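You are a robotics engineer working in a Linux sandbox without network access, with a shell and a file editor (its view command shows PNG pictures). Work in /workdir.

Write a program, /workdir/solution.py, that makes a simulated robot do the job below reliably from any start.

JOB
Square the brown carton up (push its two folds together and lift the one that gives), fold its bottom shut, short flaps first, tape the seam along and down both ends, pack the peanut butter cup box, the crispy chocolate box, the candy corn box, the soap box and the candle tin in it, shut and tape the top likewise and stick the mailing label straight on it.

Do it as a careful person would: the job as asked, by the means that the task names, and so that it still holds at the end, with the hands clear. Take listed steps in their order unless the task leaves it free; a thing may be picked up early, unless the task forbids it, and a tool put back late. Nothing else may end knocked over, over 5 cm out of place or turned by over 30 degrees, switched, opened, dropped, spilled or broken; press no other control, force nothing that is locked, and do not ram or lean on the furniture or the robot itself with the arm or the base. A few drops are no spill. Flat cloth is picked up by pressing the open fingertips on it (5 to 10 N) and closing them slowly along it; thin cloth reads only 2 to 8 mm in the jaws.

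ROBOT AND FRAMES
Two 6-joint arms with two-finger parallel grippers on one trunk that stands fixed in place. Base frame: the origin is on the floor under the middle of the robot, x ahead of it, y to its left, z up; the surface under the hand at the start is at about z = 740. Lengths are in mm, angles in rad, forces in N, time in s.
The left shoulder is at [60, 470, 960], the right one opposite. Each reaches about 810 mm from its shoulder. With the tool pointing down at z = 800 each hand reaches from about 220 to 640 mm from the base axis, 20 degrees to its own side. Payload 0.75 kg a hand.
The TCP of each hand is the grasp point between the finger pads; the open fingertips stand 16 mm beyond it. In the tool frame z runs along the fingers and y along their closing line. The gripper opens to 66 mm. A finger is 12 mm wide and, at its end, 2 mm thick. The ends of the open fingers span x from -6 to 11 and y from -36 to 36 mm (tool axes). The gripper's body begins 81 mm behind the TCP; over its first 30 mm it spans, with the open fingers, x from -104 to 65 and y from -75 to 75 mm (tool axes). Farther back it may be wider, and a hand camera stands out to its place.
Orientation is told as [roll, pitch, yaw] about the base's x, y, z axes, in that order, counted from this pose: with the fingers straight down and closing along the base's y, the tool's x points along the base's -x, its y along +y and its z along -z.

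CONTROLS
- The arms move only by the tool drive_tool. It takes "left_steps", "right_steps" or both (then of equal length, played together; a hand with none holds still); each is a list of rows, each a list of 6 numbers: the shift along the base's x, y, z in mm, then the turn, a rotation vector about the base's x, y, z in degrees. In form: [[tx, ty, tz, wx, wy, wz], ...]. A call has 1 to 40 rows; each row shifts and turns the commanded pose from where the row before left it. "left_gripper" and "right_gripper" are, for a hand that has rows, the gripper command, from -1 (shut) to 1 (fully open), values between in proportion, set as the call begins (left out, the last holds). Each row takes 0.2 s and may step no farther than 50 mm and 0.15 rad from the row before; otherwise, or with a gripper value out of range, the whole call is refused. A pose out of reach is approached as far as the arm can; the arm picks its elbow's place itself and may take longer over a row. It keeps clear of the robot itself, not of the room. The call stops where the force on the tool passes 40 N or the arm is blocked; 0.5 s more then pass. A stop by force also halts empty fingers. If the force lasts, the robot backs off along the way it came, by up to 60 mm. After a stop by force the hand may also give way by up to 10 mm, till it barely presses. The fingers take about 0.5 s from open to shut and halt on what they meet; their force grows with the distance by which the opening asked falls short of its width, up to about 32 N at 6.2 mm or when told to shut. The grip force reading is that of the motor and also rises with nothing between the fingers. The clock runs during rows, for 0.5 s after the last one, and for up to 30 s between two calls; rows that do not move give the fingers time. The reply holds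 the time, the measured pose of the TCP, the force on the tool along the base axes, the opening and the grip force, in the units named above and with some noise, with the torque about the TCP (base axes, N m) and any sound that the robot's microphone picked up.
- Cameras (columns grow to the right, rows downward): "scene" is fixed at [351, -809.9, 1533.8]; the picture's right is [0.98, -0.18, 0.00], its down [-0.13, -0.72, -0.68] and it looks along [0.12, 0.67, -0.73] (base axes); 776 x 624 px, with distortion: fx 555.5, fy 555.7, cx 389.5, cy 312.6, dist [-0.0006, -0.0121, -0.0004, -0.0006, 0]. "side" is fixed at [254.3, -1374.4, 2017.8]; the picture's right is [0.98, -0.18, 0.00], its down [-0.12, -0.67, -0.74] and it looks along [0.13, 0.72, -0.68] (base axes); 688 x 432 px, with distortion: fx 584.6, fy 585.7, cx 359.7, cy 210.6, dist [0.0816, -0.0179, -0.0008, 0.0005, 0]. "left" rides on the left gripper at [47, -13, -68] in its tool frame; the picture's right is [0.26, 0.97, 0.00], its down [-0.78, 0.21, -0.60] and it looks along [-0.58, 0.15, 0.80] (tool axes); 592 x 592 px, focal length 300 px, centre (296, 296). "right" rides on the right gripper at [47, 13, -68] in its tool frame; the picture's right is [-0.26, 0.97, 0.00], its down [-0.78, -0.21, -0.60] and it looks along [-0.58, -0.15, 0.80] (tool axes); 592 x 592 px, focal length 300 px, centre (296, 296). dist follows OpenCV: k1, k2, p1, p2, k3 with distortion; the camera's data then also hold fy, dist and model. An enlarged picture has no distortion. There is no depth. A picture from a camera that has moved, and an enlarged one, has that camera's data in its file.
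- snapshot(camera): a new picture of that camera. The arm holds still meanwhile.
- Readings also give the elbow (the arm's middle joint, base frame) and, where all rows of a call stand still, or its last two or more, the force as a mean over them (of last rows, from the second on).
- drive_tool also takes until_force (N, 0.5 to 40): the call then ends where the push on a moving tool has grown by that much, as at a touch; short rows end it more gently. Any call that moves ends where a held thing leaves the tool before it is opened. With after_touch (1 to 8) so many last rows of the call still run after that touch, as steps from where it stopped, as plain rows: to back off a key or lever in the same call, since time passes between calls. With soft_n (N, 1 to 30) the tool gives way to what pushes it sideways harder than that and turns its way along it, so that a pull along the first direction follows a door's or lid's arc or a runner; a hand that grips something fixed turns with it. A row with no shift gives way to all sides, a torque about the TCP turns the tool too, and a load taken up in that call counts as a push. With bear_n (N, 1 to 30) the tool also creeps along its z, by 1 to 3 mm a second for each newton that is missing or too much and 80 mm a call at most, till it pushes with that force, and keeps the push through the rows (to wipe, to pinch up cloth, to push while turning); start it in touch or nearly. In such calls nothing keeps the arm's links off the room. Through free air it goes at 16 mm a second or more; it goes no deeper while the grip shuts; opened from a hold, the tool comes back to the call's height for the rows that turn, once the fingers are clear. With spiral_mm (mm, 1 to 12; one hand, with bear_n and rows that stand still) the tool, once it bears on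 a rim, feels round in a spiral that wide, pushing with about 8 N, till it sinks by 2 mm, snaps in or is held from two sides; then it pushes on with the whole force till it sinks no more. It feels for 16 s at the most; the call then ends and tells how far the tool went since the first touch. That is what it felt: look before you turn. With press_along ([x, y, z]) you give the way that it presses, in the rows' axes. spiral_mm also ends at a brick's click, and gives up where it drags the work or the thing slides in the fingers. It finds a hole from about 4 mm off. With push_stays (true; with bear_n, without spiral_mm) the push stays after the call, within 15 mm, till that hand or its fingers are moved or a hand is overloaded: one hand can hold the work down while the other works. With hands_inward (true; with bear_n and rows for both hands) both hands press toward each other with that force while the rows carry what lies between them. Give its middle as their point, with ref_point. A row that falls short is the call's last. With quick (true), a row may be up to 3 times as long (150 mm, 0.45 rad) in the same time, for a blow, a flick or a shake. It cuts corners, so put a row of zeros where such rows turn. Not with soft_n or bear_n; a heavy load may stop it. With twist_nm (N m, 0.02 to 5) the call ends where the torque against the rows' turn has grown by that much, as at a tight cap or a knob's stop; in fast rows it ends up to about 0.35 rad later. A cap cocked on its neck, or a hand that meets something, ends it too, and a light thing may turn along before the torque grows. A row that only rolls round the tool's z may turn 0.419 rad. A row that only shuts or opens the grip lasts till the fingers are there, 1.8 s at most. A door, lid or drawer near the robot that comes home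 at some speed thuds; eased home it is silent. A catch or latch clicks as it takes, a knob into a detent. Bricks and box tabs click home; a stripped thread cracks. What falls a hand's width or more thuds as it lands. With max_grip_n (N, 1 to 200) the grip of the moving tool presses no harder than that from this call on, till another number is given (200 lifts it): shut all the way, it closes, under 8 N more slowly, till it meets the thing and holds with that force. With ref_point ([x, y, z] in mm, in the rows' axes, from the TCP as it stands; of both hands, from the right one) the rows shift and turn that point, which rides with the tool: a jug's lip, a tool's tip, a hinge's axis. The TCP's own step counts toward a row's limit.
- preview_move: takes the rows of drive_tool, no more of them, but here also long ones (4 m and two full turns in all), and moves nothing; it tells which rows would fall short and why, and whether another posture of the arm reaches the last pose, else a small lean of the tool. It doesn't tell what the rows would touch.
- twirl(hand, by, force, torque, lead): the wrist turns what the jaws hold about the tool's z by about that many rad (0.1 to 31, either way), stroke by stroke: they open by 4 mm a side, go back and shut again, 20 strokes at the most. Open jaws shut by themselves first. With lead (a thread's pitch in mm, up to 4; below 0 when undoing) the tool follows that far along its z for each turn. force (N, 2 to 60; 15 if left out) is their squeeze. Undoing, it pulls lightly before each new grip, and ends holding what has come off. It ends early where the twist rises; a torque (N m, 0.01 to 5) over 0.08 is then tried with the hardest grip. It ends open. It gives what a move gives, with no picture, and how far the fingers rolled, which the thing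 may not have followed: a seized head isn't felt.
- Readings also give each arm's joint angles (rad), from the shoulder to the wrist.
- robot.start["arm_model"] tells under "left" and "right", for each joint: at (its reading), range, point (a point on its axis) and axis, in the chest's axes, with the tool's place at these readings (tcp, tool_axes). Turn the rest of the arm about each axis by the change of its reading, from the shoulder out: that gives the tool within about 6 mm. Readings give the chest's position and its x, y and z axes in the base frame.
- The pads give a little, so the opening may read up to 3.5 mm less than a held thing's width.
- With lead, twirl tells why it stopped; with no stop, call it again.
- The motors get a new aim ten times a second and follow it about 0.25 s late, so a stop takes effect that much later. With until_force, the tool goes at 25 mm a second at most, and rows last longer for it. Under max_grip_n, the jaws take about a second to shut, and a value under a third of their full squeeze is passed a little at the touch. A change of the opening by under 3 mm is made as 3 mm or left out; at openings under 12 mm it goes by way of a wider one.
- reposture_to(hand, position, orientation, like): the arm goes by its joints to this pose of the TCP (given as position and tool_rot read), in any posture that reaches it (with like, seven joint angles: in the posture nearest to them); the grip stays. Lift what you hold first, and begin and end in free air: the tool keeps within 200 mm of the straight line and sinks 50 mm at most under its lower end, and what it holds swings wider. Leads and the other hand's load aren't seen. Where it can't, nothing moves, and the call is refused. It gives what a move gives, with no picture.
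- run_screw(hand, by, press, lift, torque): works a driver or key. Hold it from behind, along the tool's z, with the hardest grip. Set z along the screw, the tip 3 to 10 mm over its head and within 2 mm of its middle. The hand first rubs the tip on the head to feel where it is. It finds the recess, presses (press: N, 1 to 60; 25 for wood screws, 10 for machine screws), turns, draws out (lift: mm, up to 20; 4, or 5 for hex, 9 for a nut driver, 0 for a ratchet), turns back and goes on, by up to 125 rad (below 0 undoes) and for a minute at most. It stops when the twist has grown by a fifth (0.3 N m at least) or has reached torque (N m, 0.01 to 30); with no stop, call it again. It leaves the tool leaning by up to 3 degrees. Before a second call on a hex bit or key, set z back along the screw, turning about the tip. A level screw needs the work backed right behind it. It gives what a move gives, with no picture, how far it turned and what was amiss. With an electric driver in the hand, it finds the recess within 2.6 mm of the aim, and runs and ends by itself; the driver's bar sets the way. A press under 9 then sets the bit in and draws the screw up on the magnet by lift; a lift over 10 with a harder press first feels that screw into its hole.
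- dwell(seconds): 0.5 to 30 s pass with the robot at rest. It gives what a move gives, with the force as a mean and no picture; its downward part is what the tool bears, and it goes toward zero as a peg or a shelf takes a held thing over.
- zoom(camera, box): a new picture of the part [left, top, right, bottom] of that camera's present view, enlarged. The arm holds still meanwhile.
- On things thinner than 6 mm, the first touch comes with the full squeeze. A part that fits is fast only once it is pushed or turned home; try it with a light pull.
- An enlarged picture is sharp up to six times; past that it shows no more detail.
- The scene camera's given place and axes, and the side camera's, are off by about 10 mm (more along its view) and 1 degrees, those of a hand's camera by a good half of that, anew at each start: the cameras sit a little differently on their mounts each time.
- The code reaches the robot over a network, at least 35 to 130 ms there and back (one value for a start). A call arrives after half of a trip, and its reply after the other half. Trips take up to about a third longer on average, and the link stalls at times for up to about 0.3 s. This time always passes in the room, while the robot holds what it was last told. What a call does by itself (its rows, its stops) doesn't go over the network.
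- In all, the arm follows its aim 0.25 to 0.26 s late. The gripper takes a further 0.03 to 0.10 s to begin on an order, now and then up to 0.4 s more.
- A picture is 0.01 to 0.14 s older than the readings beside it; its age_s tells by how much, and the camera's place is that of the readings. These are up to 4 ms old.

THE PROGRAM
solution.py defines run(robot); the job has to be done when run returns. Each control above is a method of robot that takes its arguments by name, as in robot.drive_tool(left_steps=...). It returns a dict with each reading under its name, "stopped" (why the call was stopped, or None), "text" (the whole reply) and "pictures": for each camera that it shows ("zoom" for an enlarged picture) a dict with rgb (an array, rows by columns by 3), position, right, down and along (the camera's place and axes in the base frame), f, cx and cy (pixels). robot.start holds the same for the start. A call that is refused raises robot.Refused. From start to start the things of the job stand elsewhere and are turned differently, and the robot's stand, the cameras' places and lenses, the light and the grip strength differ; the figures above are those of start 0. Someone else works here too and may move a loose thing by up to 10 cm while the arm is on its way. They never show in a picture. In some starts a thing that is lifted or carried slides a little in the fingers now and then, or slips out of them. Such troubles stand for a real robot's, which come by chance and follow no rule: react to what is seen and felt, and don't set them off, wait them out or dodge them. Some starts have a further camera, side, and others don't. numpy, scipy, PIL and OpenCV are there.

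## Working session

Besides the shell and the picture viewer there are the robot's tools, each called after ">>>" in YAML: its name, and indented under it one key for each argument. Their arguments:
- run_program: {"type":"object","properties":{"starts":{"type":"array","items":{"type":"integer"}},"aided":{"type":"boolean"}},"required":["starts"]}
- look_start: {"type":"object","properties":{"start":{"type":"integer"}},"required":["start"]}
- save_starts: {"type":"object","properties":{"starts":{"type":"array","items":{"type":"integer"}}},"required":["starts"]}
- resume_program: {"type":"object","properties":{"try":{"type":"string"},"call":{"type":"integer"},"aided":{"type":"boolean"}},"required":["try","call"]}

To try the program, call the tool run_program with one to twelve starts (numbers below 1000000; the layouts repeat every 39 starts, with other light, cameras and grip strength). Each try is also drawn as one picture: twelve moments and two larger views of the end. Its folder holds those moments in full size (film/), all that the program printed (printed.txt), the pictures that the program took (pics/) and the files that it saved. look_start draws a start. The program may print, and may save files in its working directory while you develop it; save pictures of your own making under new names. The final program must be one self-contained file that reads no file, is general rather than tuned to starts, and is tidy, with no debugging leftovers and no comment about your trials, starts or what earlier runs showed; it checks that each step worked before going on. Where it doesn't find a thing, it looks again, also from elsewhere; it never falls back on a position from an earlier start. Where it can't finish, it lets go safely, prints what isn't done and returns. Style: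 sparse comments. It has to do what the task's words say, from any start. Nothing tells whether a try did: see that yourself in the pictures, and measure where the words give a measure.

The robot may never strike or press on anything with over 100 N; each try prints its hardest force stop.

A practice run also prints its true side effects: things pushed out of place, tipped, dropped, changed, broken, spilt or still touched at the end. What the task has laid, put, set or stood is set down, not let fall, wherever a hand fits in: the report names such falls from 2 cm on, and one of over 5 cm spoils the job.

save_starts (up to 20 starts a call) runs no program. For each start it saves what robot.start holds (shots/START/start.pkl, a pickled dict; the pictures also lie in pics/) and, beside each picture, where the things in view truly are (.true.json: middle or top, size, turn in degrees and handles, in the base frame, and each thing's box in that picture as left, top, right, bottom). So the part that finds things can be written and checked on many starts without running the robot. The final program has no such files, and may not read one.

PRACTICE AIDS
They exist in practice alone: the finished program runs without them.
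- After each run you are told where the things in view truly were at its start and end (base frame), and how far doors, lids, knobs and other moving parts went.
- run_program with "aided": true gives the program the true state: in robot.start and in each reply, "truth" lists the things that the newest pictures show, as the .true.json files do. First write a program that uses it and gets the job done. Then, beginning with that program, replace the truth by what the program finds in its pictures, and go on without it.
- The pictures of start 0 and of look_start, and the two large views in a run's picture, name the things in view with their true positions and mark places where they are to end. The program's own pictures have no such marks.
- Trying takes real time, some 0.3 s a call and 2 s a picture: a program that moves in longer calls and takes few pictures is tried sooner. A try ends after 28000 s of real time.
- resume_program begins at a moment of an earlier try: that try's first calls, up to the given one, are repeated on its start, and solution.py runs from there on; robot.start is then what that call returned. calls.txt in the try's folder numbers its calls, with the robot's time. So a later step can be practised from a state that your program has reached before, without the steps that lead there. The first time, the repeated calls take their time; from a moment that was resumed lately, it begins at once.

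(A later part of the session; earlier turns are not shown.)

View /workdir/v/a.png

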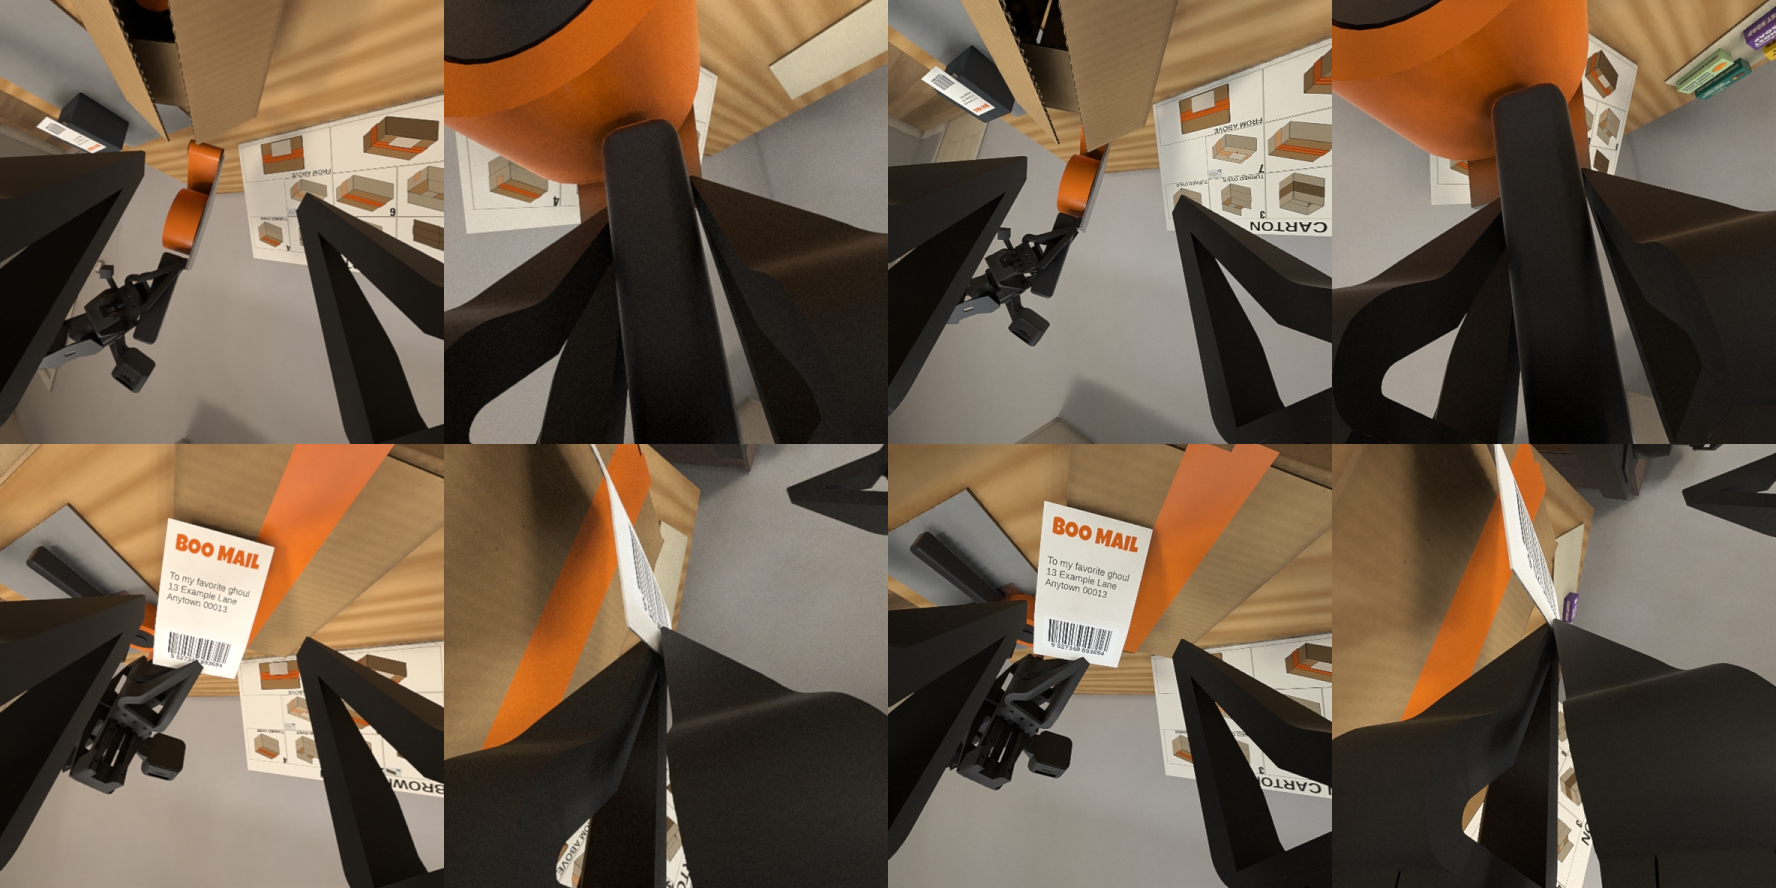

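```bash
cd /workdir && ls && wc -l src/*.py && cat src/a_geometry.py src/b_rig.py
```

```text
build.py
dev
exp
last.sh
mont.py
pics
py
runs
sh.sh
shots
solution.py
src
start0
v
  169 src/a_geometry.py
  145 src/b_rig.py
   72 src/c1_things.py
   79 src/c2_vision.py
  211 src/d_paths.py
  132 src/e_plan.py
  456 src/f_job.py
 1264 total
"""Squares, tapes, packs and labels the carton with both arms. Lengths in mm, angles in degrees (joints in rad)."""
import collections
import itertools

import cv2
import numpy as np
from scipy.optimize import least_squares, minimize
from scipy.spatial.transform import Rotation


class Trouble(Exception):
    """A step did not work."""


# ---------------------------------------------------------------- geometry

X, Y, Z = np.eye(3)
ZERO = np.zeros(3)
HANDS = ('left', 'right')
SIDE = {'left': 1, 'right': -1}
DOWN, FORWARD = np.diag([-1.0, 1.0, -1.0]), np.diag([1.0, -1.0, -1.0])
norm = np.linalg.norm


def vec(*values):
    return np.array(values, float)


def unit(v):
    return np.asarray(v, float) / norm(v)


def sin(degrees):
    return np.sin(np.radians(degrees))


def cos(degrees):
    return np.cos(np.radians(degrees))


def wrap(degrees, period=360):
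    return (degrees + period / 2) % period - period / 2


def cross(a, b):
    return np.array([a[1] * b[2] - a[2] * b[1], a[2] * b[0] - a[0] * b[2], a[0] * b[1] - a[1] * b[0]])


def from_rotvec(w):
    return cv2.Rodrigues(np.asarray(w, float))[0]


def to_rotvec(R):
    return Rotation.from_matrix(R).as_rotvec()


def rot(axis, degrees):
    return from_rotvec(unit(axis) * np.radians(degrees))


def aim(z, x=None, y=None):
    """Tool axes with the fingers along z and the x or y axis as near as can be to the one given."""
    z = unit(z)
    y = unit(cross(z, x) if y is None else y - z * (y @ z))
    return np.column_stack([cross(y, z), y, z])


def steps(first, last, size):
    return np.linspace(first, last, max(1, int(np.ceil(abs(last - first) / size))) + 1)


class Pose:
    """Place and axes of the TCP, with the force that the hand is to exert."""

    def __init__(self, p, R, F=ZERO):
        self.p, self.R, self.F = np.asarray(p, float), R, np.asarray(F, float)

    def __add__(self, shift):
        return Pose(self.p + shift, self.R, self.F)

    def at(self, point):
        return self.p + self.R @ point

    def back(self, distance):
        return Pose(self.p - distance * self.R[:, 2], self.R)


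TIP = vec(4, 0, 16)


def placed(p, R, F=ZERO, point=TIP):
    """The pose that puts a point of the tool at p."""
    return Pose(p - R @ point, R, F)


# ---------------------------------------------------------------- arm model

SHOULDER = {h: vec(60, 470 * SIDE[h], 960) for h in HANDS}
MIRROR = {'left': vec(-1, 1, 1, -1, 1, -1), 'right': np.ones(6)}
LOWEST = vec(-3.054, -1.815, 0.035, -3.054, -1.833, -3.054)
HIGHEST = vec(3.054, 1.222, 3.107, 3.054, 2.199, 3.054)
UPPER_ARM, FOREARM, WRIST, REACH = vec(60, 0, 300), 300, 200, 590
STIFFNESS = vec(70, 300, 230, 60, 100, 8) * 1e3
FRICTION = vec(3, 1.5, 5.5, 3.5, 4.3, 3.5) / 1e3
GEAR_LOSS = vec(0.3, 0.6, 0.6, 0.3, 0.3, 0.3)
SAG = vec(0, 39, 19, 86, 20, 0) / 1e6


def chain(hand, q):
    """TCP, tool axes, and a point and the direction of each joint's axis."""
    q = q * MIRROR[hand]
    frames = [np.eye(3)]
    for axis, angle in zip((Z, Y, Y, Z, Y, Z), q):
        frames.append(frames[-1] @ from_rotvec(axis * angle))
    shoulder = SHOULDER[hand]
    elbow = shoulder + frames[2] @ UPPER_ARM
    wrist = elbow + FOREARM * frames[3][:, 2]
    axes = np.array([frame[:, k] for frame, k in zip(frames[1:], (2, 1, 1, 2, 1, 2))]) * MIRROR[hand][:, None]
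    return wrist + WRIST * frames[6][:, 2], frames[6], np.array([shoulder, shoulder, elbow, wrist, wrist, wrist]), axes


def forward(hand, q):
    return Pose(*chain(hand, q)[:2])


def stretch(hand, pose):
    return norm(pose.at(-WRIST * Z) - SHOULDER[hand])


def inverse(hand, pose, near=None):
    """Joint angles, in the wrist posture nearest to the given ones; out of reach the arm is straight."""
    w = pose.at(-WRIST * Z) - SHOULDER[hand]
    upper = norm(UPPER_ARM)
    d = np.clip(norm(w), 60, upper + FOREARM - 0.5)
    slope = np.arctan2(np.hypot(w[0], w[1]), w[2])
    q1 = np.arctan2(w[1], w[0])
    q2 = slope - np.arccos((upper ** 2 + d * d - FOREARM ** 2) / (2 * upper * d)) - np.arctan2(*UPPER_ARM[::2])
    q3 = slope + np.arccos((FOREARM ** 2 + d * d - upper ** 2) / (2 * FOREARM * d)) - q2
    M = (from_rotvec(Z * q1) @ from_rotvec(Y * (q2 + q3))).T @ pose.R
    postures = [MIRROR[hand] * vec(q1, q2, q3, np.arctan2(s * M[1, 2], s * M[0, 2]),
                                   s * np.arccos(np.clip(M[2, 2], -1, 1)), np.arctan2(s * M[2, 1], -s * M[2, 0]))
                for s in (1, -1)]
    if near is None:
        return postures[0]
    for q in postures:
        q[3::2] += 2 * np.pi * np.round((near - q)[3::2] / (2 * np.pi))
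    return min(postures, key=lambda q: np.abs(q - near).sum())


def joint_room(q):
    return min((q - LOWEST).min(), (HIGHEST - q).min())


def deflection(hand, q, loads):
    """How far the soft joints give under the arm's own weight and under (force, tool point) loads."""
    p, R, points, axes = chain(hand, q)
    weights = np.array([points[3]] * 3 + [p - 100 * R[:, 2]] * 3)
    total = -SAG * np.cross(axes, weights - points)[:, 2]
    for force, point in loads:
        total += np.cross(axes, p + R @ point - points) @ force / STIFFNESS
    return total


def shoulder_moment(hand, q, loads=()):
    """The weight that the shoulder has to lift, in kg m."""
    p, R, points, axes = chain(hand, q)
    masses = [(1.16, points[2]), (0.55, points[3]), (1.12, p - 100 * R[:, 2])]
    masses += [(-force[2] / 9.81, p + R @ point) for force, point in loads]
    return sum(mass * cross(point - points[1], -Z) @ axes[1] for mass, point in masses) / 1000


# ---------------------------------------------------------------- motion

class Arm:
    """Turns true poses into commands, allowing for the joints' offsets, softness and friction."""

    def __init__(self, hand, reply):
        self.hand = hand
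        self.offsets, self.mount_error = np.zeros(6), np.zeros(6)
        self.point, self.loads = TIP, []
        self.read(reply)
        self.restart()

    def read(self, reply):
        self.angles = np.delete(reply[self.hand + '_joint angles'], 2)
        self.opening = reply[self.hand + '_opening']
        self.reading = Pose(reply[self.hand + '_position'],
                            Rotation.from_euler('xyz', reply[self.hand + '_tool_rot']).as_matrix() @ DOWN)

    def restart(self):
        self.sent, self.goal, self.q = self.reading, self.pose, self.angles + self.offsets
        self.lead, self.trim = np.zeros(6), ZERO

    @property
    def pose(self):
        return forward(self.hand, self.angles + self.offsets)

    @property
    def tip(self):
        return self.pose.at(self.point)

    @property
    def error(self):
        return self.goal.at(self.point) - self.tip

    def command(self, goal, q):
        give = deflection(self.hand, q, self.loads + [(-goal.F, self.point)])
        friction = self.lead * (FRICTION + GEAR_LOSS * np.abs(give))
        return forward(self.hand, q - give + friction - self.offsets)

    def row(self, goal):
        q = inverse(self.hand, goal + self.trim, self.q)
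        if joint_room(q) < -0.05 or stretch(self.hand, goal) > REACH + 16:
            raise Trouble(f'the {self.hand} hand cannot reach {goal.p.round()}')
        self.lead = np.where(np.abs(q - self.q) > 0.0015, np.sign(q - self.q), self.lead)
        self.goal, self.q = goal, q
        command = self.command(goal, q)
        row = np.r_[command.p - self.sent.p, np.degrees(to_rotvec(command.R @ self.sent.R.T))]
        row /= max(1, norm(row[:3]) / 49.5, norm(row[3:]) / 8.5)
        row = np.r_[row[:3].round(1), row[3:].round(2)]
        self.sent = Pose(self.sent.p + row[:3], from_rotvec(np.radians(row[3:])) @ self.sent.R)
        return row.tolist()

    def between(self, a, b, share):
        R = from_rotvec(to_rotvec(b.R @ a.R.T) * share) @ a.R
        start = a.at(self.point)
        return placed(start + (b.at(self.point) - start) * share, R, a.F + (b.F - a.F) * share, self.point)


def by_hand(make):
    return {h: make(h) for h in HANDS}


class Rig:
    def __init__(self, robot):
        self.robot = robot
        self.arms = by_hand(lambda h: Arm(h, robot.start))
        self.heard = ''

    def call(self, control, **arguments):
        reply = getattr(self.robot, control)(**arguments)
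        if control != 'snapshot':
            for arm in self.arms.values():
                arm.read(reply)
            self.heard += reply.get('heard') or ''
        return reply

    def drive(self, paths, **options):
        rows = {h + '_steps': [self.arms[h].row(goal) for goal in path] for h, path in paths.items()}
        stopped = self.call('drive_tool', **rows, **options)['stopped']
        if stopped:
            for h in paths:
                self.arms[h].restart()
            raise Trouble(stopped)

    def move(self, ways, speed=28, turn=6, **options):
        """Straight lines through the poses given for each hand; speed and turn are per row."""
        ways = {h: [self.arms[h].goal] + (way if isinstance(way, list) else [way]) for h, way in ways.items()}
        paths = {h: [] for h in ways}
        for i in range(1, max(map(len, ways.values()))):
            legs = {h: (way[min(i, len(way)) - 1], way[min(i, len(way) - 1)]) for h, way in ways.items()}
            count = int(np.ceil(max(max(norm(b.p - a.p) / speed, norm(b.F - a.F) / 2.5, 0.1,
                                        np.degrees(norm(to_rotvec(b.R @ a.R.T))) / turn) for a, b in legs.values())))
            for h, leg in legs.items():
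                paths[h] += [self.arms[h].between(*leg, (k + 1) / count) for k in range(count)]
        for i in range(0, max(map(len, paths.values())), 40):
            self.drive({h: path[i:i + 40] for h, path in paths.items()}, **options)

    def swing(self, goals, turn=7.5, arch=0, **options):
        """A move by the joints, into the usual wrist posture."""
        spans = {h: (self.arms[h].q, inverse(h, goal)) for h, goal in goals.items()}
        shares = steps(0, 1, 0.08 / max(np.abs(b - a).max() + 1e-6 for a, b in spans.values()))[1:]
        for h in goals:
            self.arms[h].trim = ZERO
        self.move({h: [forward(h, a + (b - a) * s) + arch * sin(180 * s) * Z for s in shares]
                   for h, (a, b) in spans.items()}, 42, turn, **options)

    def reposture(self, hand, goal, near=None):
        arm = self.arms[hand]
        q = inverse(hand, goal, near)
        arm.lead, arm.trim = np.zeros(6), ZERO
        command = arm.command(goal, q)
        position, angles = command.p.round(1), Rotation.from_matrix(command.R @ DOWN).as_euler('xyz').round(4)
        reply = self.call('reposture_to', hand=hand, position=position.tolist(), orientation=angles.tolist(),
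                          like=np.insert(q - arm.offsets, 2, 0).round(3).tolist())
        arm.goal, arm.q = goal, inverse(hand, goal, arm.angles)
        arm.sent = Pose(position, Rotation.from_euler('xyz', angles).as_matrix() @ DOWN)
        if reply['stopped']:
            arm.restart()
            raise Trouble(reply['stopped'])

    def correct(self, hand, axes=np.eye(3), gain=0.7):
        """Takes a part of the present error along the given axes into the coming rows."""
        arm, axes = self.arms[hand], np.reshape(axes, (-1, 3))
        arm.trim = np.clip(arm.trim + gain * axes.T @ (axes @ arm.error), -20, 20)

    def settle(self, hands, tolerance=2.0, axes=np.eye(3)):
        for _ in range(3):
            off = [h for h in hands if norm(np.reshape(axes, (-1, 3)) @ self.arms[h].error) > tolerance]
            if not off:
                return
            for h in off:
                self.correct(h, axes)
            self.drive({h: [self.arms[h].goal] for h in off})

    def shift(self, shifts, **options):
        self.move({h: Pose(self.arms[h].goal.p + shift, self.arms[h].goal.R) for h, shift in shifts.items()}, **options)

    def grip(self, hands, opening, rows=2, **options):
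        orders = {h + '_gripper': min(1.0, opening / 33 - 1) for h in hands}
        self.drive({h: [self.arms[h].goal] * rows for h in hands}, **orders, **options)

    def wait(self, seconds):
        self.call('dwell', seconds=seconds)
```

```bash
cd /workdir && cat src/c1_things.py src/c2_vision.py src/d_paths.py src/e_plan.py
```

```text
# ---------------------------------------------------------------- the things

TABLE, BOARD = 740, 746
PLATFORM_EDGE, PLATFORM_TOP = 182, 833
TOOL_BOARD, TREAT_BOARD = (165, 140), (160, 100)
HALF_N, HALF_T, HALF_DEPTH, SKIN, FLAP = 86.5, 121.5, 50.5, 2, 86
HALF_FLAT, HALF_OPEN = 205, 137
FOOTPRINT = (HALF_N + SKIN, HALF_T + SKIN)
RIM = {'bottom up': 927, 'upright': 843}
HEIGHT = {'flat': 760, 'tube': 917, 'bottom up': 1013, 'on its side': 917, 'upright': 929}
LYING_Z = 828.5
GUN_Z, ROLLER, ROLL, ROLL_AT = 775, 12.5, 54, vec(-109, 58, 0)
LABEL, LABEL_Z = (114, 76), 821

Treat = collections.namedtuple('Treat', 'name length width height hue n t base offset lean')
TREATS = [Treat('peanut butter cup box', 110, 52, 28, 170, -33, 32, 0, 0, 0),
          Treat('crispy chocolate box', 105, 50, 26, 95, 33, 42, 0, 0, 0),
          Treat('candy corn box', 85, 50, 30, 46, 33, 42, 26, 0, 0),
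          Treat('soap box', 75, 50, 30, 270, -33, 70, 28, 17, 0),
          Treat('candle tin', 54, 54, 36, 20, -33, 0, 28, 0, 8)]


class Place:
    """A spot on the table with a heading. The carton's axes are n (across the seam), t (along it) and z."""

    def __init__(self, x, y, yaw):
        self.c, self.yaw, self.R = vec(x, y, 0), yaw, rot(Z, yaw)
        self.n, self.t = self.R[:, 0], self.R[:, 1]

    def __repr__(self):
        return f'({self.c[0]:.1f}, {self.c[1]:.1f}) turned {self.yaw:.1f}'

    @property
    def values(self):
        return vec(*self.c[:2], self.yaw)

    def at(self, n=0, t=0, z=0):
        return self.c + self.R @ vec(n, t, z)

    def world(self, points):
        return self.c + points @ self.R.T

    def local(self, points):
        return (points - self.c) @ self.R

    def moved(self, n=0, t=0, turn=0):
        return Place(*self.at(n, t)[:2], self.yaw + turn)

    def toward(self, other, share):
        return Place(*(self.values + (other.values - self.values) * share))

    def near(self, other, distance, turn):
        return norm(self.c - other.c) <= distance and abs(wrap(self.yaw - other.yaw)) <= turn

    def tip(self, p, R, F=ZERO, point=TIP):
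        return placed(self.at(*p), self.R @ R, self.R @ F, point)

    def corners(self, half):
        return self.world(vec([1, 1, 0], [-1, 1, 0], [-1, -1, 0], [1, -1, 0]) * vec(*half, 0))

    def gap(self, half, points):
        """How far the points lie outside the rectangle that is centred here; below zero inside."""
        d = np.abs(self.local(points)[..., :2]) - half
        return norm(np.maximum(d, 0), axis=-1) + np.minimum(d.max(-1), 0)


def apart(a, half_a, b, half_b):
    """The gap between two rectangles."""
    return max((np.abs(p.local(q.at())[:2]) - half_p - np.abs(p.R.T @ q.R)[:2, :2] @ half_q).max()
               for p, half_p, q, half_q in ((a, half_a, b, half_b), (b, half_b, a, half_a)))


# ---------------------------------------------------------------- cameras

MOUNT_AT = by_hand(lambda h: vec(47.55, -12.6 * SIDE[h], -67.77))
MOUNT_AXES = by_hand(lambda h: Rotation.from_matrix([[0.2561 * SIDE[h], -0.7757, -0.5768],
                                                     [0.9666, 0.2055 * SIDE[h], 0.1528 * SIDE[h]],
                                                     [0, -0.5967, 0.8025]]).as_matrix())


class View:
    """A picture of a hand's camera, with the joint angles at which it was taken."""

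    def __init__(self, arm, picture):
        self.hand, self.rgb, self.opening = arm.hand, picture['rgb'], arm.opening
        self.f, self.middle = picture['f'], vec(picture['cx'], picture['cy']) - 0.5
        axes = Rotation.from_matrix(np.column_stack([picture[k] for k in ('right', 'down', 'along')])).as_matrix()
        tool = placed(vec(*picture['position']), axes @ MOUNT_AXES[self.hand].T, point=MOUNT_AT[self.hand])
        self.angles = inverse(self.hand, tool, arm.angles)
        self.adjust(arm.offsets, arm.mount_error)

    def adjust(self, offsets, mount_error):
        self.tool = forward(self.hand, self.angles + offsets)
        self.C = self.tool.at(MOUNT_AT[self.hand] + mount_error[:3])
        self.R = self.tool.R @ from_rotvec(mount_error[3:]) @ MOUNT_AXES[self.hand]

    def project(self, points):
        local = (points - self.C) @ self.R
        return local[..., :2] / np.maximum(local[..., 2:], 1e-3) * self.f + self.middle

    def rays(self, pixels):
        """Directions in the camera's own axes."""
        d = (np.asarray(pixels, float) - self.middle) / self.f
        d = np.concatenate([d, np.ones(d.shape[:-1] + (1,))], -1)
        return d / norm(d, axis=-1, keepdims=True)

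    def on_level(self, pixels, z):
        d = self.rays(pixels) @ self.R.T
        return self.C + d * ((z - self.C[2]) / d[..., 2:])


def matches(views):
    """Pairs of views and of rays that show the same point."""
    sift, found, rows = cv2.SIFT_create(1200, contrastThreshold=0.02), [], []
    for view in views:
        bright = np.median([other.rgb.max(2) for other in views if other.hand == view.hand], axis=0)
        mask = cv2.erode((bright > 0.5 * np.percentile(bright, 75)).astype(np.uint8), np.ones((11, 11)))
        points, looks = sift.detectAndCompute(cv2.cvtColor(view.rgb, cv2.COLOR_RGB2GRAY), mask)
        found.append((view.rays([point.pt for point in points]), looks))
    for (i, (rays_a, a)), (j, (rays_b, b)) in itertools.combinations(enumerate(found), 2):
        rows += [np.r_[i, j, rays_a[best.queryIdx], rays_b[best.trainIdx]]
                 for best, second in cv2.BFMatcher().knnMatch(a, b, k=2) if best.distance < 0.7 * second.distance]
    rows = np.array(rows)
    return rows[:, 0].astype(int), rows[:, 1].astype(int), rows[:, 2:5], rows[:, 5:]


def calibration(views):
    """For each hand, the offsets of the joints and the error of the camera's mount that make the views agree."""
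    i, j, rays_a, rays_b = matches(views)
    spread = np.r_[np.radians([1.5, 0.5, 0.5, 3, 1.5, 1.5]), 3, 3, 3, np.radians([0.4] * 3)]

    def unpack(x):
        return {h: np.split(part * spread, 2) for h, part in zip(HANDS, np.split(x, 2))}

    def misfit(x):
        for view in views:
            view.adjust(*unpack(x)[view.hand])
        C, R = np.array([view.C for view in views]), np.array([view.R for view in views])
        a, b = np.einsum('nij,nj->ni', R[i], rays_a), np.einsum('nij,nj->ni', R[j], rays_b)
        normal_a, normal_b = np.cross(C[j] - C[i], a), np.cross(C[j] - C[i], b)
        return views[0].f * (normal_a * b).sum(1) / np.sqrt((normal_a ** 2 + normal_b ** 2).sum(1))

    x = np.zeros(24)
    for scale in (12, 6, 3, 1.5, 0.7, 0.4, 0.4):
        weight = 0.5 / scale / (1 + (misfit(x) / scale) ** 2)
        x = least_squares(lambda x: np.r_[misfit(x) * weight, x], x, max_nfev=6).x
    if (np.abs(misfit(x)) < 1).sum() < 200:
        raise Trouble('the pictures of the hands do not agree')
    return unpack(x)


# ---------------------------------------------------------------- poses

GRIPPER_BODY = vec([65, 12, -96], [65, -12, -96], [25, 75, -100], [25, -75, -100], [-113, 0, -140], [35, 0, -200])


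def leaning(heading, lean, roll=0):
    """Fingers down, the wrist leaning toward a heading; unrolled, the hand's camera is on the low side."""
    return rot(Z, heading) @ rot(Y, lean) @ FORWARD @ rot(Z, roll)


def bearing(v):
    return np.degrees(np.arctan2(v[1], v[0]))


def strain(hand, pose, loads=()):
    """Above zero, the pose is near the end of what the arm can do; roughly in mm."""
    q, body = inverse(hand, pose), pose.p + GRIPPER_BODY @ pose.R.T
    return max(stretch(hand, pose) - 575, 200 * (0.15 - joint_room(q)), 100 * (0.3 - q[4]),
               400 * (shoulder_moment(hand, q, loads) - 1.47),
               PLATFORM_EDGE + 6 - body[body[:, 2] < PLATFORM_TOP + 6, 0].min(initial=1000))


def easiest(cost, choices):
    """The first choice that costs nothing, else the cheapest."""
    costs = []
    for choice in choices:
        costs.append(cost(choice))
        if costs[-1] <= 0:
            return choice
    return choices[int(np.argmin(costs))]


def reachable(hand, make, choices):
    return make(easiest(lambda choice: strain(hand, make(choice)), choices))


def both(make, values):
    return by_hand(lambda h: [make(h, value) for value in values])


def raised(hand, pose, z):
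    """The pose lifted till the fingertips are at z, and drawn toward the shoulder where that is out of reach."""
    pose = Pose(pose.p + max(0, z - pose.at(TIP)[2]) * Z, pose.R)
    inward = (SHOULDER[hand] - pose.at(-WRIST * Z)) * (1, 1, 0)
    return pose + 1.15 * max(0, stretch(hand, pose) - 580) * unit(inward)


def watching(hand, target, heading, distance, height):
    """The pose that shows a target in the part of the picture that the fingers leave free."""
    R = leaning(heading + 5 * SIDE[hand], np.degrees(np.arctan2(distance, height - target[2])) - 13)
    return placed(vec(*target[:2], height) + distance * rot(Z, heading) @ X, R, point=MOUNT_AT[hand])


def lookout(hand, place, top, turn=0):
    heading = bearing(SHOULDER[hand] - place.at()) + (turn - 12) * SIDE[hand]
    target, height = place.at(z=(TABLE + top) / 2), max(1060, top + 165)
    return reachable(hand, lambda distance: watching(hand, target, heading, distance, height), (250, 275, 300, 325))


def station(hand, index):
    """Poses that show the whole table from differing postures."""
    x, y, z, about_x, about_y, about_z = [(400, 330, 1010, 0, 0, 0), (420, 400, 960, -28, 12, -35),
                                          (430, 190, 970, -25, -18, -10), (350, 260, 1050, 18, -10, -55),
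                                          (470, 250, 950, 10, 15, 25), (400, 150, 1030, -35, -5, -60)][index]
    s = SIDE[hand]
    return Pose(vec(x, s * y, z), rot(Z, s * about_z) @ from_rotvec(np.radians([s * about_x, about_y, 0])) @ DOWN)


SQUEEZE = [10, 20, 40, 60, 90, 115], [16, 11, 8, 7, 4.5, 1]


def on_flat(hand, flat, above=0, force=0):
    return flat.tip((0, 110 * SIDE[hand], 752 + above), leaning(90 * SIDE[hand], 33), -force * Z)


def backing(flat, angle, gap=0, above=0, force=1):
    """The shut left fingers at the fold that stays on the table, while the walls stand at that angle."""
    push = -np.interp(angle, *SQUEEZE) * Y + np.interp(angle, [14, 28], [1, 0]) * vec(0, 2.5, -4)
    return flat.tip((0, HALF_FLAT + 3 * sin(angle) + gap, np.interp(angle, [20, 32, 90], [742, 744, 749]) + above),
                    rot(X, -np.interp(angle, [40, 85], [30, 46])) @ DOWN, force * push, vec(4, -2, 16))


def raising(flat, angle, gap=0, above=0, force=1):
    """One right fingertip in the hinge of the fold that gives, the other one over the upper wall."""
    p = -4, -36 - 170 * cos(angle) - gap, 741.5 + 170 * sin(angle) + above
    down = np.interp(angle, [10, 26, 45, 80, 90, 135], [0, 1.5, 3.5, 5, 10, 9])
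    R = rot(X, 9) @ rot(Y, -np.interp(angle, [25, 70], [0, 28])) @ DOWN
    return flat.tip(p, R, force * (np.interp(angle, *SQUEEZE) * Y - down * Z), vec(8, -33, 16))


PINCHES = [(26, 25, 0), (21, 25, 0), (16, 25, 0), (11, 25, 0), (7, 25, 0), (7, 12, 4), (7, 0, 8)]


def pinching(hand, box, depth, style, angle=0, lift=0, out=0):
    """On the near short flaps of the lying carton, tipped up by that angle; it reaches depth beyond its middle."""
    tilt, height, splay = style
    tilt = 25 if out and not angle else tilt
    R, bend = box.R @ rot(Y, angle), rot(Z, -splay * SIDE[hand] * angle / 90)
    centre = box.at(z=TABLE + depth * sin(angle) + (HALF_N + SKIN) * cos(angle) + lift)
    axes = R @ bend @ leaning(180, 90 - tilt)
    return placed(centre + R @ (vec(-47, HALF_T * SIDE[hand], height) - 36 * bend @ X) - out * axes[:, 2], axes)


def clamping(hand, box, angle=0, lift=0, out=0, force=0):
    """On the end walls of the carton that stands bottom up, tipped away from the robot by that angle."""
    s, R = SIDE[hand], box.R @ rot(Y, angle)
    centre = box.at(z=TABLE + (HALF_DEPTH + FLAP) * cos(angle) + (HALF_N + SKIN) * sin(angle) + lift)
    return placed(centre + R @ vec(-55, s * (HALF_T + SKIN + out), 9), R @ leaning(90 * s, 90), R @ (-s * force * Y))


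def on_short_flap(hand, box, rim, angle, out=0):
    s, radius = SIDE[hand], 52
    normal = vec(0, s * cos(angle), sin(angle))
    p = vec(0, s * (HALF_T - radius * sin(angle)), rim - 4 + radius * cos(angle)) + (4 + out) * normal
    force = 0 if out else np.interp(angle, [0, 15, 90, 150], [0, 1.5, 3, 3.5])
    return box.tip(p, leaning(90 * s, min(45, 154 - angle), 180), -force * normal)


def bracing(box, rim, angle, out=0, gap=8, side=0):
    """One left finger on the short flap, the other one outside the far long wall."""
    pose = on_short_flap('left', box, rim, angle, out)
    return placed(pose.at(TIP) + (HALF_N + SKIN - 33 + gap) * box.n, box.R @ leaning(90, 62), pose.F - side * box.n)


def flap_force(angle):
    return np.interp(angle, [0, 8, 90], [0, 3.5, 4])


def on_long_flap(hand, box, rim, angle, out=0, press=0, t=None, side=0):
    s = SIDE[hand]

    def make(heading, angle):
        normal, radius = vec(s * cos(angle), 0, sin(angle)), 68 - angle / 12
        p = vec(s * (HALF_N - radius * sin(angle)), t or 18 * s, rim + radius * cos(angle)) + (3 + out) * normal
        force = 0 if out else press + flap_force(angle)
        return box.tip(p, leaning(heading, 47), -force * normal - s * side * X)
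    headings = range(70, 125, 5) if hand == 'left' else range(-150, -180, -5)
    return make(easiest(lambda heading: max(strain(hand, make(heading, a)) for a in (0, 90)), headings), angle)


def caging(hand, box, rim, out=0, above=0):
    """The open fingers on either side of the corner that is nearest to the hand's shoulder."""
    s = SIDE[hand]

    def make(choice):
        angle, lean = choice
        middle = vec(HALF_N + SKIN - 33 * sin(angle), HALF_T + SKIN - 33 * cos(angle))
        p = s * (middle + (out + 6) * vec(cos(angle), sin(angle)))
        return box.tip((*p, rim - 20 + above), leaning(angle + 90 - 90 * s, lean))
    return reachable(hand, make, [(45, 15), (50, 22), (55, 29), (60, 36), (65, 43), (68, 50)])


def straddling(box, rim, above=0, force=0):
    return box.tip((0, 70, rim + SKIN + above), leaning(90, 30), -force * Z)


def steadying(box, rim, above=0, force=0):
    def make(choice):
        return box.tip((60, choice[0], rim + SKIN + above), leaning(choice[1], 40), -force * Z)
    return reachable('left', make, [(0, 15), (0, 30), (10, 40), (20, 45)])


class Grasp:
    """Where the tape gun is in the right hand: its roller and its axes, in tool axes."""
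    ON_HANDLE = Pose(vec(-184, 33, -9), rot(Y, -38) @ DOWN @ rot(Z, 180))

    def __init__(self, pivot=8, slide=ZERO):
        self.pivot, self.slide = pivot, slide
        self.R = rot(Y, -pivot) @ self.ON_HANDLE.R.T
        self.roller = slide - self.R @ self.ON_HANDLE.p
        self.loads = [(-4.5 * Z, self.roller + self.R @ vec(-112, 45, 0))]

    def rolling(self, box, t, z, lean, force=ZERO):
        """The roller in the seam's plane, the handle leaning ahead."""
        gun = rot(X, -lean) @ np.column_stack([-Z, -Y, -X])
        return box.tip((0, t, z), gun @ self.R.T, force, self.roller)

    def lying(self, gun, above=0):
        """The gun on its side; the hand is canted round the handle, which keeps the wrist from straightening."""
        def make(cant):
            handle = self.ON_HANDLE.p
            return gun.tip(handle + (GUN_Z + above) * Z, rot(X, -cant) @ self.R.T, point=self.roller + self.R @ handle)

        def wrist_turn(cant):
            return 3.65 - inverse('right', make(cant) + -above * Z)[3] % (2 * np.pi)
        return make(easiest(wrist_turn, range(0, 18, 2)) + 0.15 * above)


def holding(treat, base, R, lean):
    """On a treat whose underside has its middle at base."""
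    return placed(base + R @ vec(-treat.offset, 0, treat.height - 16), R @ leaning(0, lean))


def stowing(treat, box, t, z):
    """The treat is rolled, so that the gripper's body stays in the middle of the opening."""
    s, roll = np.sign(treat.n), 18
    base = box.at(treat.n + 2 * s, t, z + treat.width / 2 * sin(roll))
    return holding(treat, base, box.R @ rot(Y, -roll * s) @ rot(Z, 90), treat.lean)


def holding_label(place, z, back=0, rise=0):
    """The label's near third between the fingertips, bent up by 30 degrees; place and z are those of the flat label."""
    return place.tip((-40 - back, 0, z + 12 + rise), rot(Y, 30) @ rot(Z, -40) @ aim(X, x=Y))


def patting(place, z, along, above=0, force=0):
    def make(lean, above=20, force=0):
        return place.tip((along, 0, z + above), leaning(0, lean), -force * Z)
    return make(easiest(lambda lean: strain('left', make(lean)), range(30, 51, 4)), above, force)


# ---------------------------------------------------------------- where to work

def best_place(wishes, start):
    """The place near the given one at which the wishes, each above zero where unmet, are met best."""
    def misfit(x):
        return norm(np.r_[np.maximum(wishes(Place(*x)), 0), 0.04 * (x - start.values) * (1, 1, 3)])
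    x = start.values
    for size in (30, 12):
        simplex = x + size * vec([0, 0, 0], [1, 0, 0], [0, 1, 0], [0, 0, 0.25])
        x = minimize(misfit, x, method='Nelder-Mead', options=dict(initial_simplex=simplex, xatol=1, fatol=0.2)).x
    return Place(*x)


def strains(poses):
    return [strain(h, pose) for h in HANDS for pose in poses[h]]


def pinch_style(spot, depth):
    return easiest(lambda style: max(strain(h, pinching(h, spot, depth, style, 90, 12)) for h in HANDS), PINCHES)


def tape_track(top):
    """The roller's t, z and the handle's lean: up the first end, along the seam and down the other end."""
    wall, z = HALF_T + SKIN + ROLLER, top + ROLLER
    return ([(-wall, top - drop, -18) for drop in (50, 35, 20, 6)],
            [(t, z, np.interp(t, [-112, -55, 116], [-4, 15, 42])) for t in (-112, -85, -55, -20, 15, 50, 80, 116)],
            [(wall, top - drop, 51) for drop in (9, 23, 38, 54)])


class Bench:
    """What is known of the table and of the things on it."""

    def __init__(self, edge, boards, gun, label, treats):
        self.edge, self.boards, self.gun, self.label, self.treats = edge, boards, gun, label, treats

    def treat_outlines(self, but=None):
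        return [(place, (t.length / 2, t.width / 2)) for t, place in self.treats.items() if t is not but]

    def crowding(self, place, half, overhang, margin=12):
        corners = place.corners(half)
        others = self.boards + self.treat_outlines() + [(self.gun.moved(-141, 50), (153, 62))]
        return [2 * excess for excess in [-overhang - self.edge.local(corners)[:, 0].min(),
                                          max(margin - apart(place, half, *other) for other in others)]]

    def room_to_stand(self, box, overhang):
        corners = box.corners(FOOTPRINT)
        return self.crowding(box, FOOTPRINT, overhang) + [2 * (PLATFORM_EDGE + 8 - corners[:, 0].min()),
                                                          (-8 - self.edge.local(corners)[:, 0].min()) / 10]

    def room_to_pinch(self, box, depth, spot):
        style = pinch_style(spot, depth)
        corners = box.corners((HALF_DEPTH + FLAP, HALF_T))
        return [PLATFORM_EDGE + 8 - corners[:, 0].min()] + strains(
            both(lambda h, out: pinching(h, box, depth, style, out=out), (0, 62)))

    def room_to_fold(self, box, rim):
        return (strains(both(lambda h, angle: on_short_flap(h, box, rim, angle), (0, 150)))
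                + strains(both(lambda h, angle: on_long_flap(h, box, rim, angle), (0,)))
                + strains(both(lambda h, out: caging(h, box, rim, out), (0,))))

    def room_to_set_down(self, box, depth):
        style = pinch_style(box, depth)
        return strains(both(lambda h, out: pinching(h, box, depth, style, 90, 12, out), (0,)))

    def middle(self, yaw=0):
        return Place(385, 0, yaw)

    def shift_for_tube(self, flat, spot):
        return np.clip(flat.at(0, 85)[1] - spot.c[1], 80, 170)

    def spot_for_flat(self, flat, spot):
        def wishes(flat):
            shift, fingers = self.shift_for_tube(flat, spot), (50, HALF_FLAT + 24)
            return (self.crowding(flat, (HALF_OPEN, HALF_FLAT), 70, 3) + self.crowding(flat, fingers, 70, 0)
                    + [2 * (ROLL - flat.moved(0, -HALF_FLAT - 30).gap((52, 30), self.gun.at(*ROLL_AT)))]
                    + [max(-apart(flat, (42, HALF_FLAT + 85), *other) for other in self.treat_outlines())]
                    + [strain('left', backing(flat, 2)), strain('left', backing(flat.moved(0, -shift), 90))]
                    + [strain('right', raising(flat, 2)), strain('right', raising(flat.moved(0, -shift), 137))]
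                    + self.room_to_pinch(flat.moved(0, 85 - shift), HALF_DEPTH + FLAP, spot))
        if max(wishes(flat)) <= 4:
            return flat
        return best_place(wishes, Place(425, flat.c[1], 0))

    def spot_for_bottom(self):
        return best_place(lambda box: self.room_to_stand(box, 30) + self.room_to_fold(box, RIM['bottom up'])
                          + self.room_to_set_down(box, HALF_DEPTH + FLAP), self.middle())

    def spot_for_taping(self, now, rim):
        grasp, (first_end, seam, second_end) = Grasp(10), tape_track(rim + SKIN)
        track = [(-148, *first_end[0][1:]), seam[0], seam[2], (144, *second_end[0][1:]), second_end[-1]]

        def wishes(box):
            return (self.room_to_stand(box, 65) + self.room_to_stand(now.toward(box, 0.6), 80)
                    + [1.5 * strain('right', grasp.rolling(box, *point), grasp.loads) for point in track]
                    + [strain('left', straddling(box, rim)), strain('left', steadying(box, rim))]
                    + strains(both(lambda h, out: caging(h, box, rim, out), (0,))))
        return best_place(wishes, self.middle(54))

    def spot_for_lying(self, spot):
        def wishes(box):
            return (self.crowding(box, (HALF_DEPTH + SKIN, HALF_T), 10) + self.crowding(box.moved(-43), (94, 124), 110)
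                    + self.room_to_pinch(box, HALF_DEPTH + SKIN, spot)
                    + strains(both(lambda h, out: clamping(h, box, 90, out=out), (0,))))
        return best_place(wishes, Place(max(425, spot.c[0]), spot.c[1], 0))

    def spot_for_packing(self):
        def wishes(box):
            return (self.room_to_stand(box, 45) + self.room_to_fold(box, RIM['upright'])
                    + self.room_to_set_down(box, HALF_DEPTH + SKIN)
                    + [strain('left', stowing(treat, box, 42, 940)) for treat in TREATS[:2]]
                    + [122 - min(box.gap(FOOTPRINT, place.at()) for place in self.treats.values())])
        return best_place(wishes, self.middle())

    def spot_for_treat(self, treat, box):
        """A free and level place within easy reach of the left hand."""
        def cost(place):
            half = (treat.length / 2 + 5, 62)
            own = (treat.length / 2, treat.width / 2)
            return max([5 - self.edge.local(place.corners(own))[:, 0].min(), 40 - apart(place, half, box, FOOTPRINT)]
                       + [-apart(place, half, *other) for other in self.treat_outlines(but=treat)]
                       + [min(4 - apart(place, own, *board), 4 + board[0].gap(board[1], place.corners(own)).max())
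                          for board in self.boards])
        start = self.treats[treat]
        places = [Place(x, y, bearing(SHOULDER['left'] - vec(x, y, 0)))
                  for x in range(300, 600, 15) for y in range(200, 620, 15)
                  if norm(SHOULDER['left'][:2] - (x, y)) < 540]
        return easiest(cost, sorted(places, key=lambda place: norm(place.c - start.c)))

    def level(self, place):
        return BOARD if any(board.gap(half, place.at()) < 0 for board, half in self.boards) else TABLE
```

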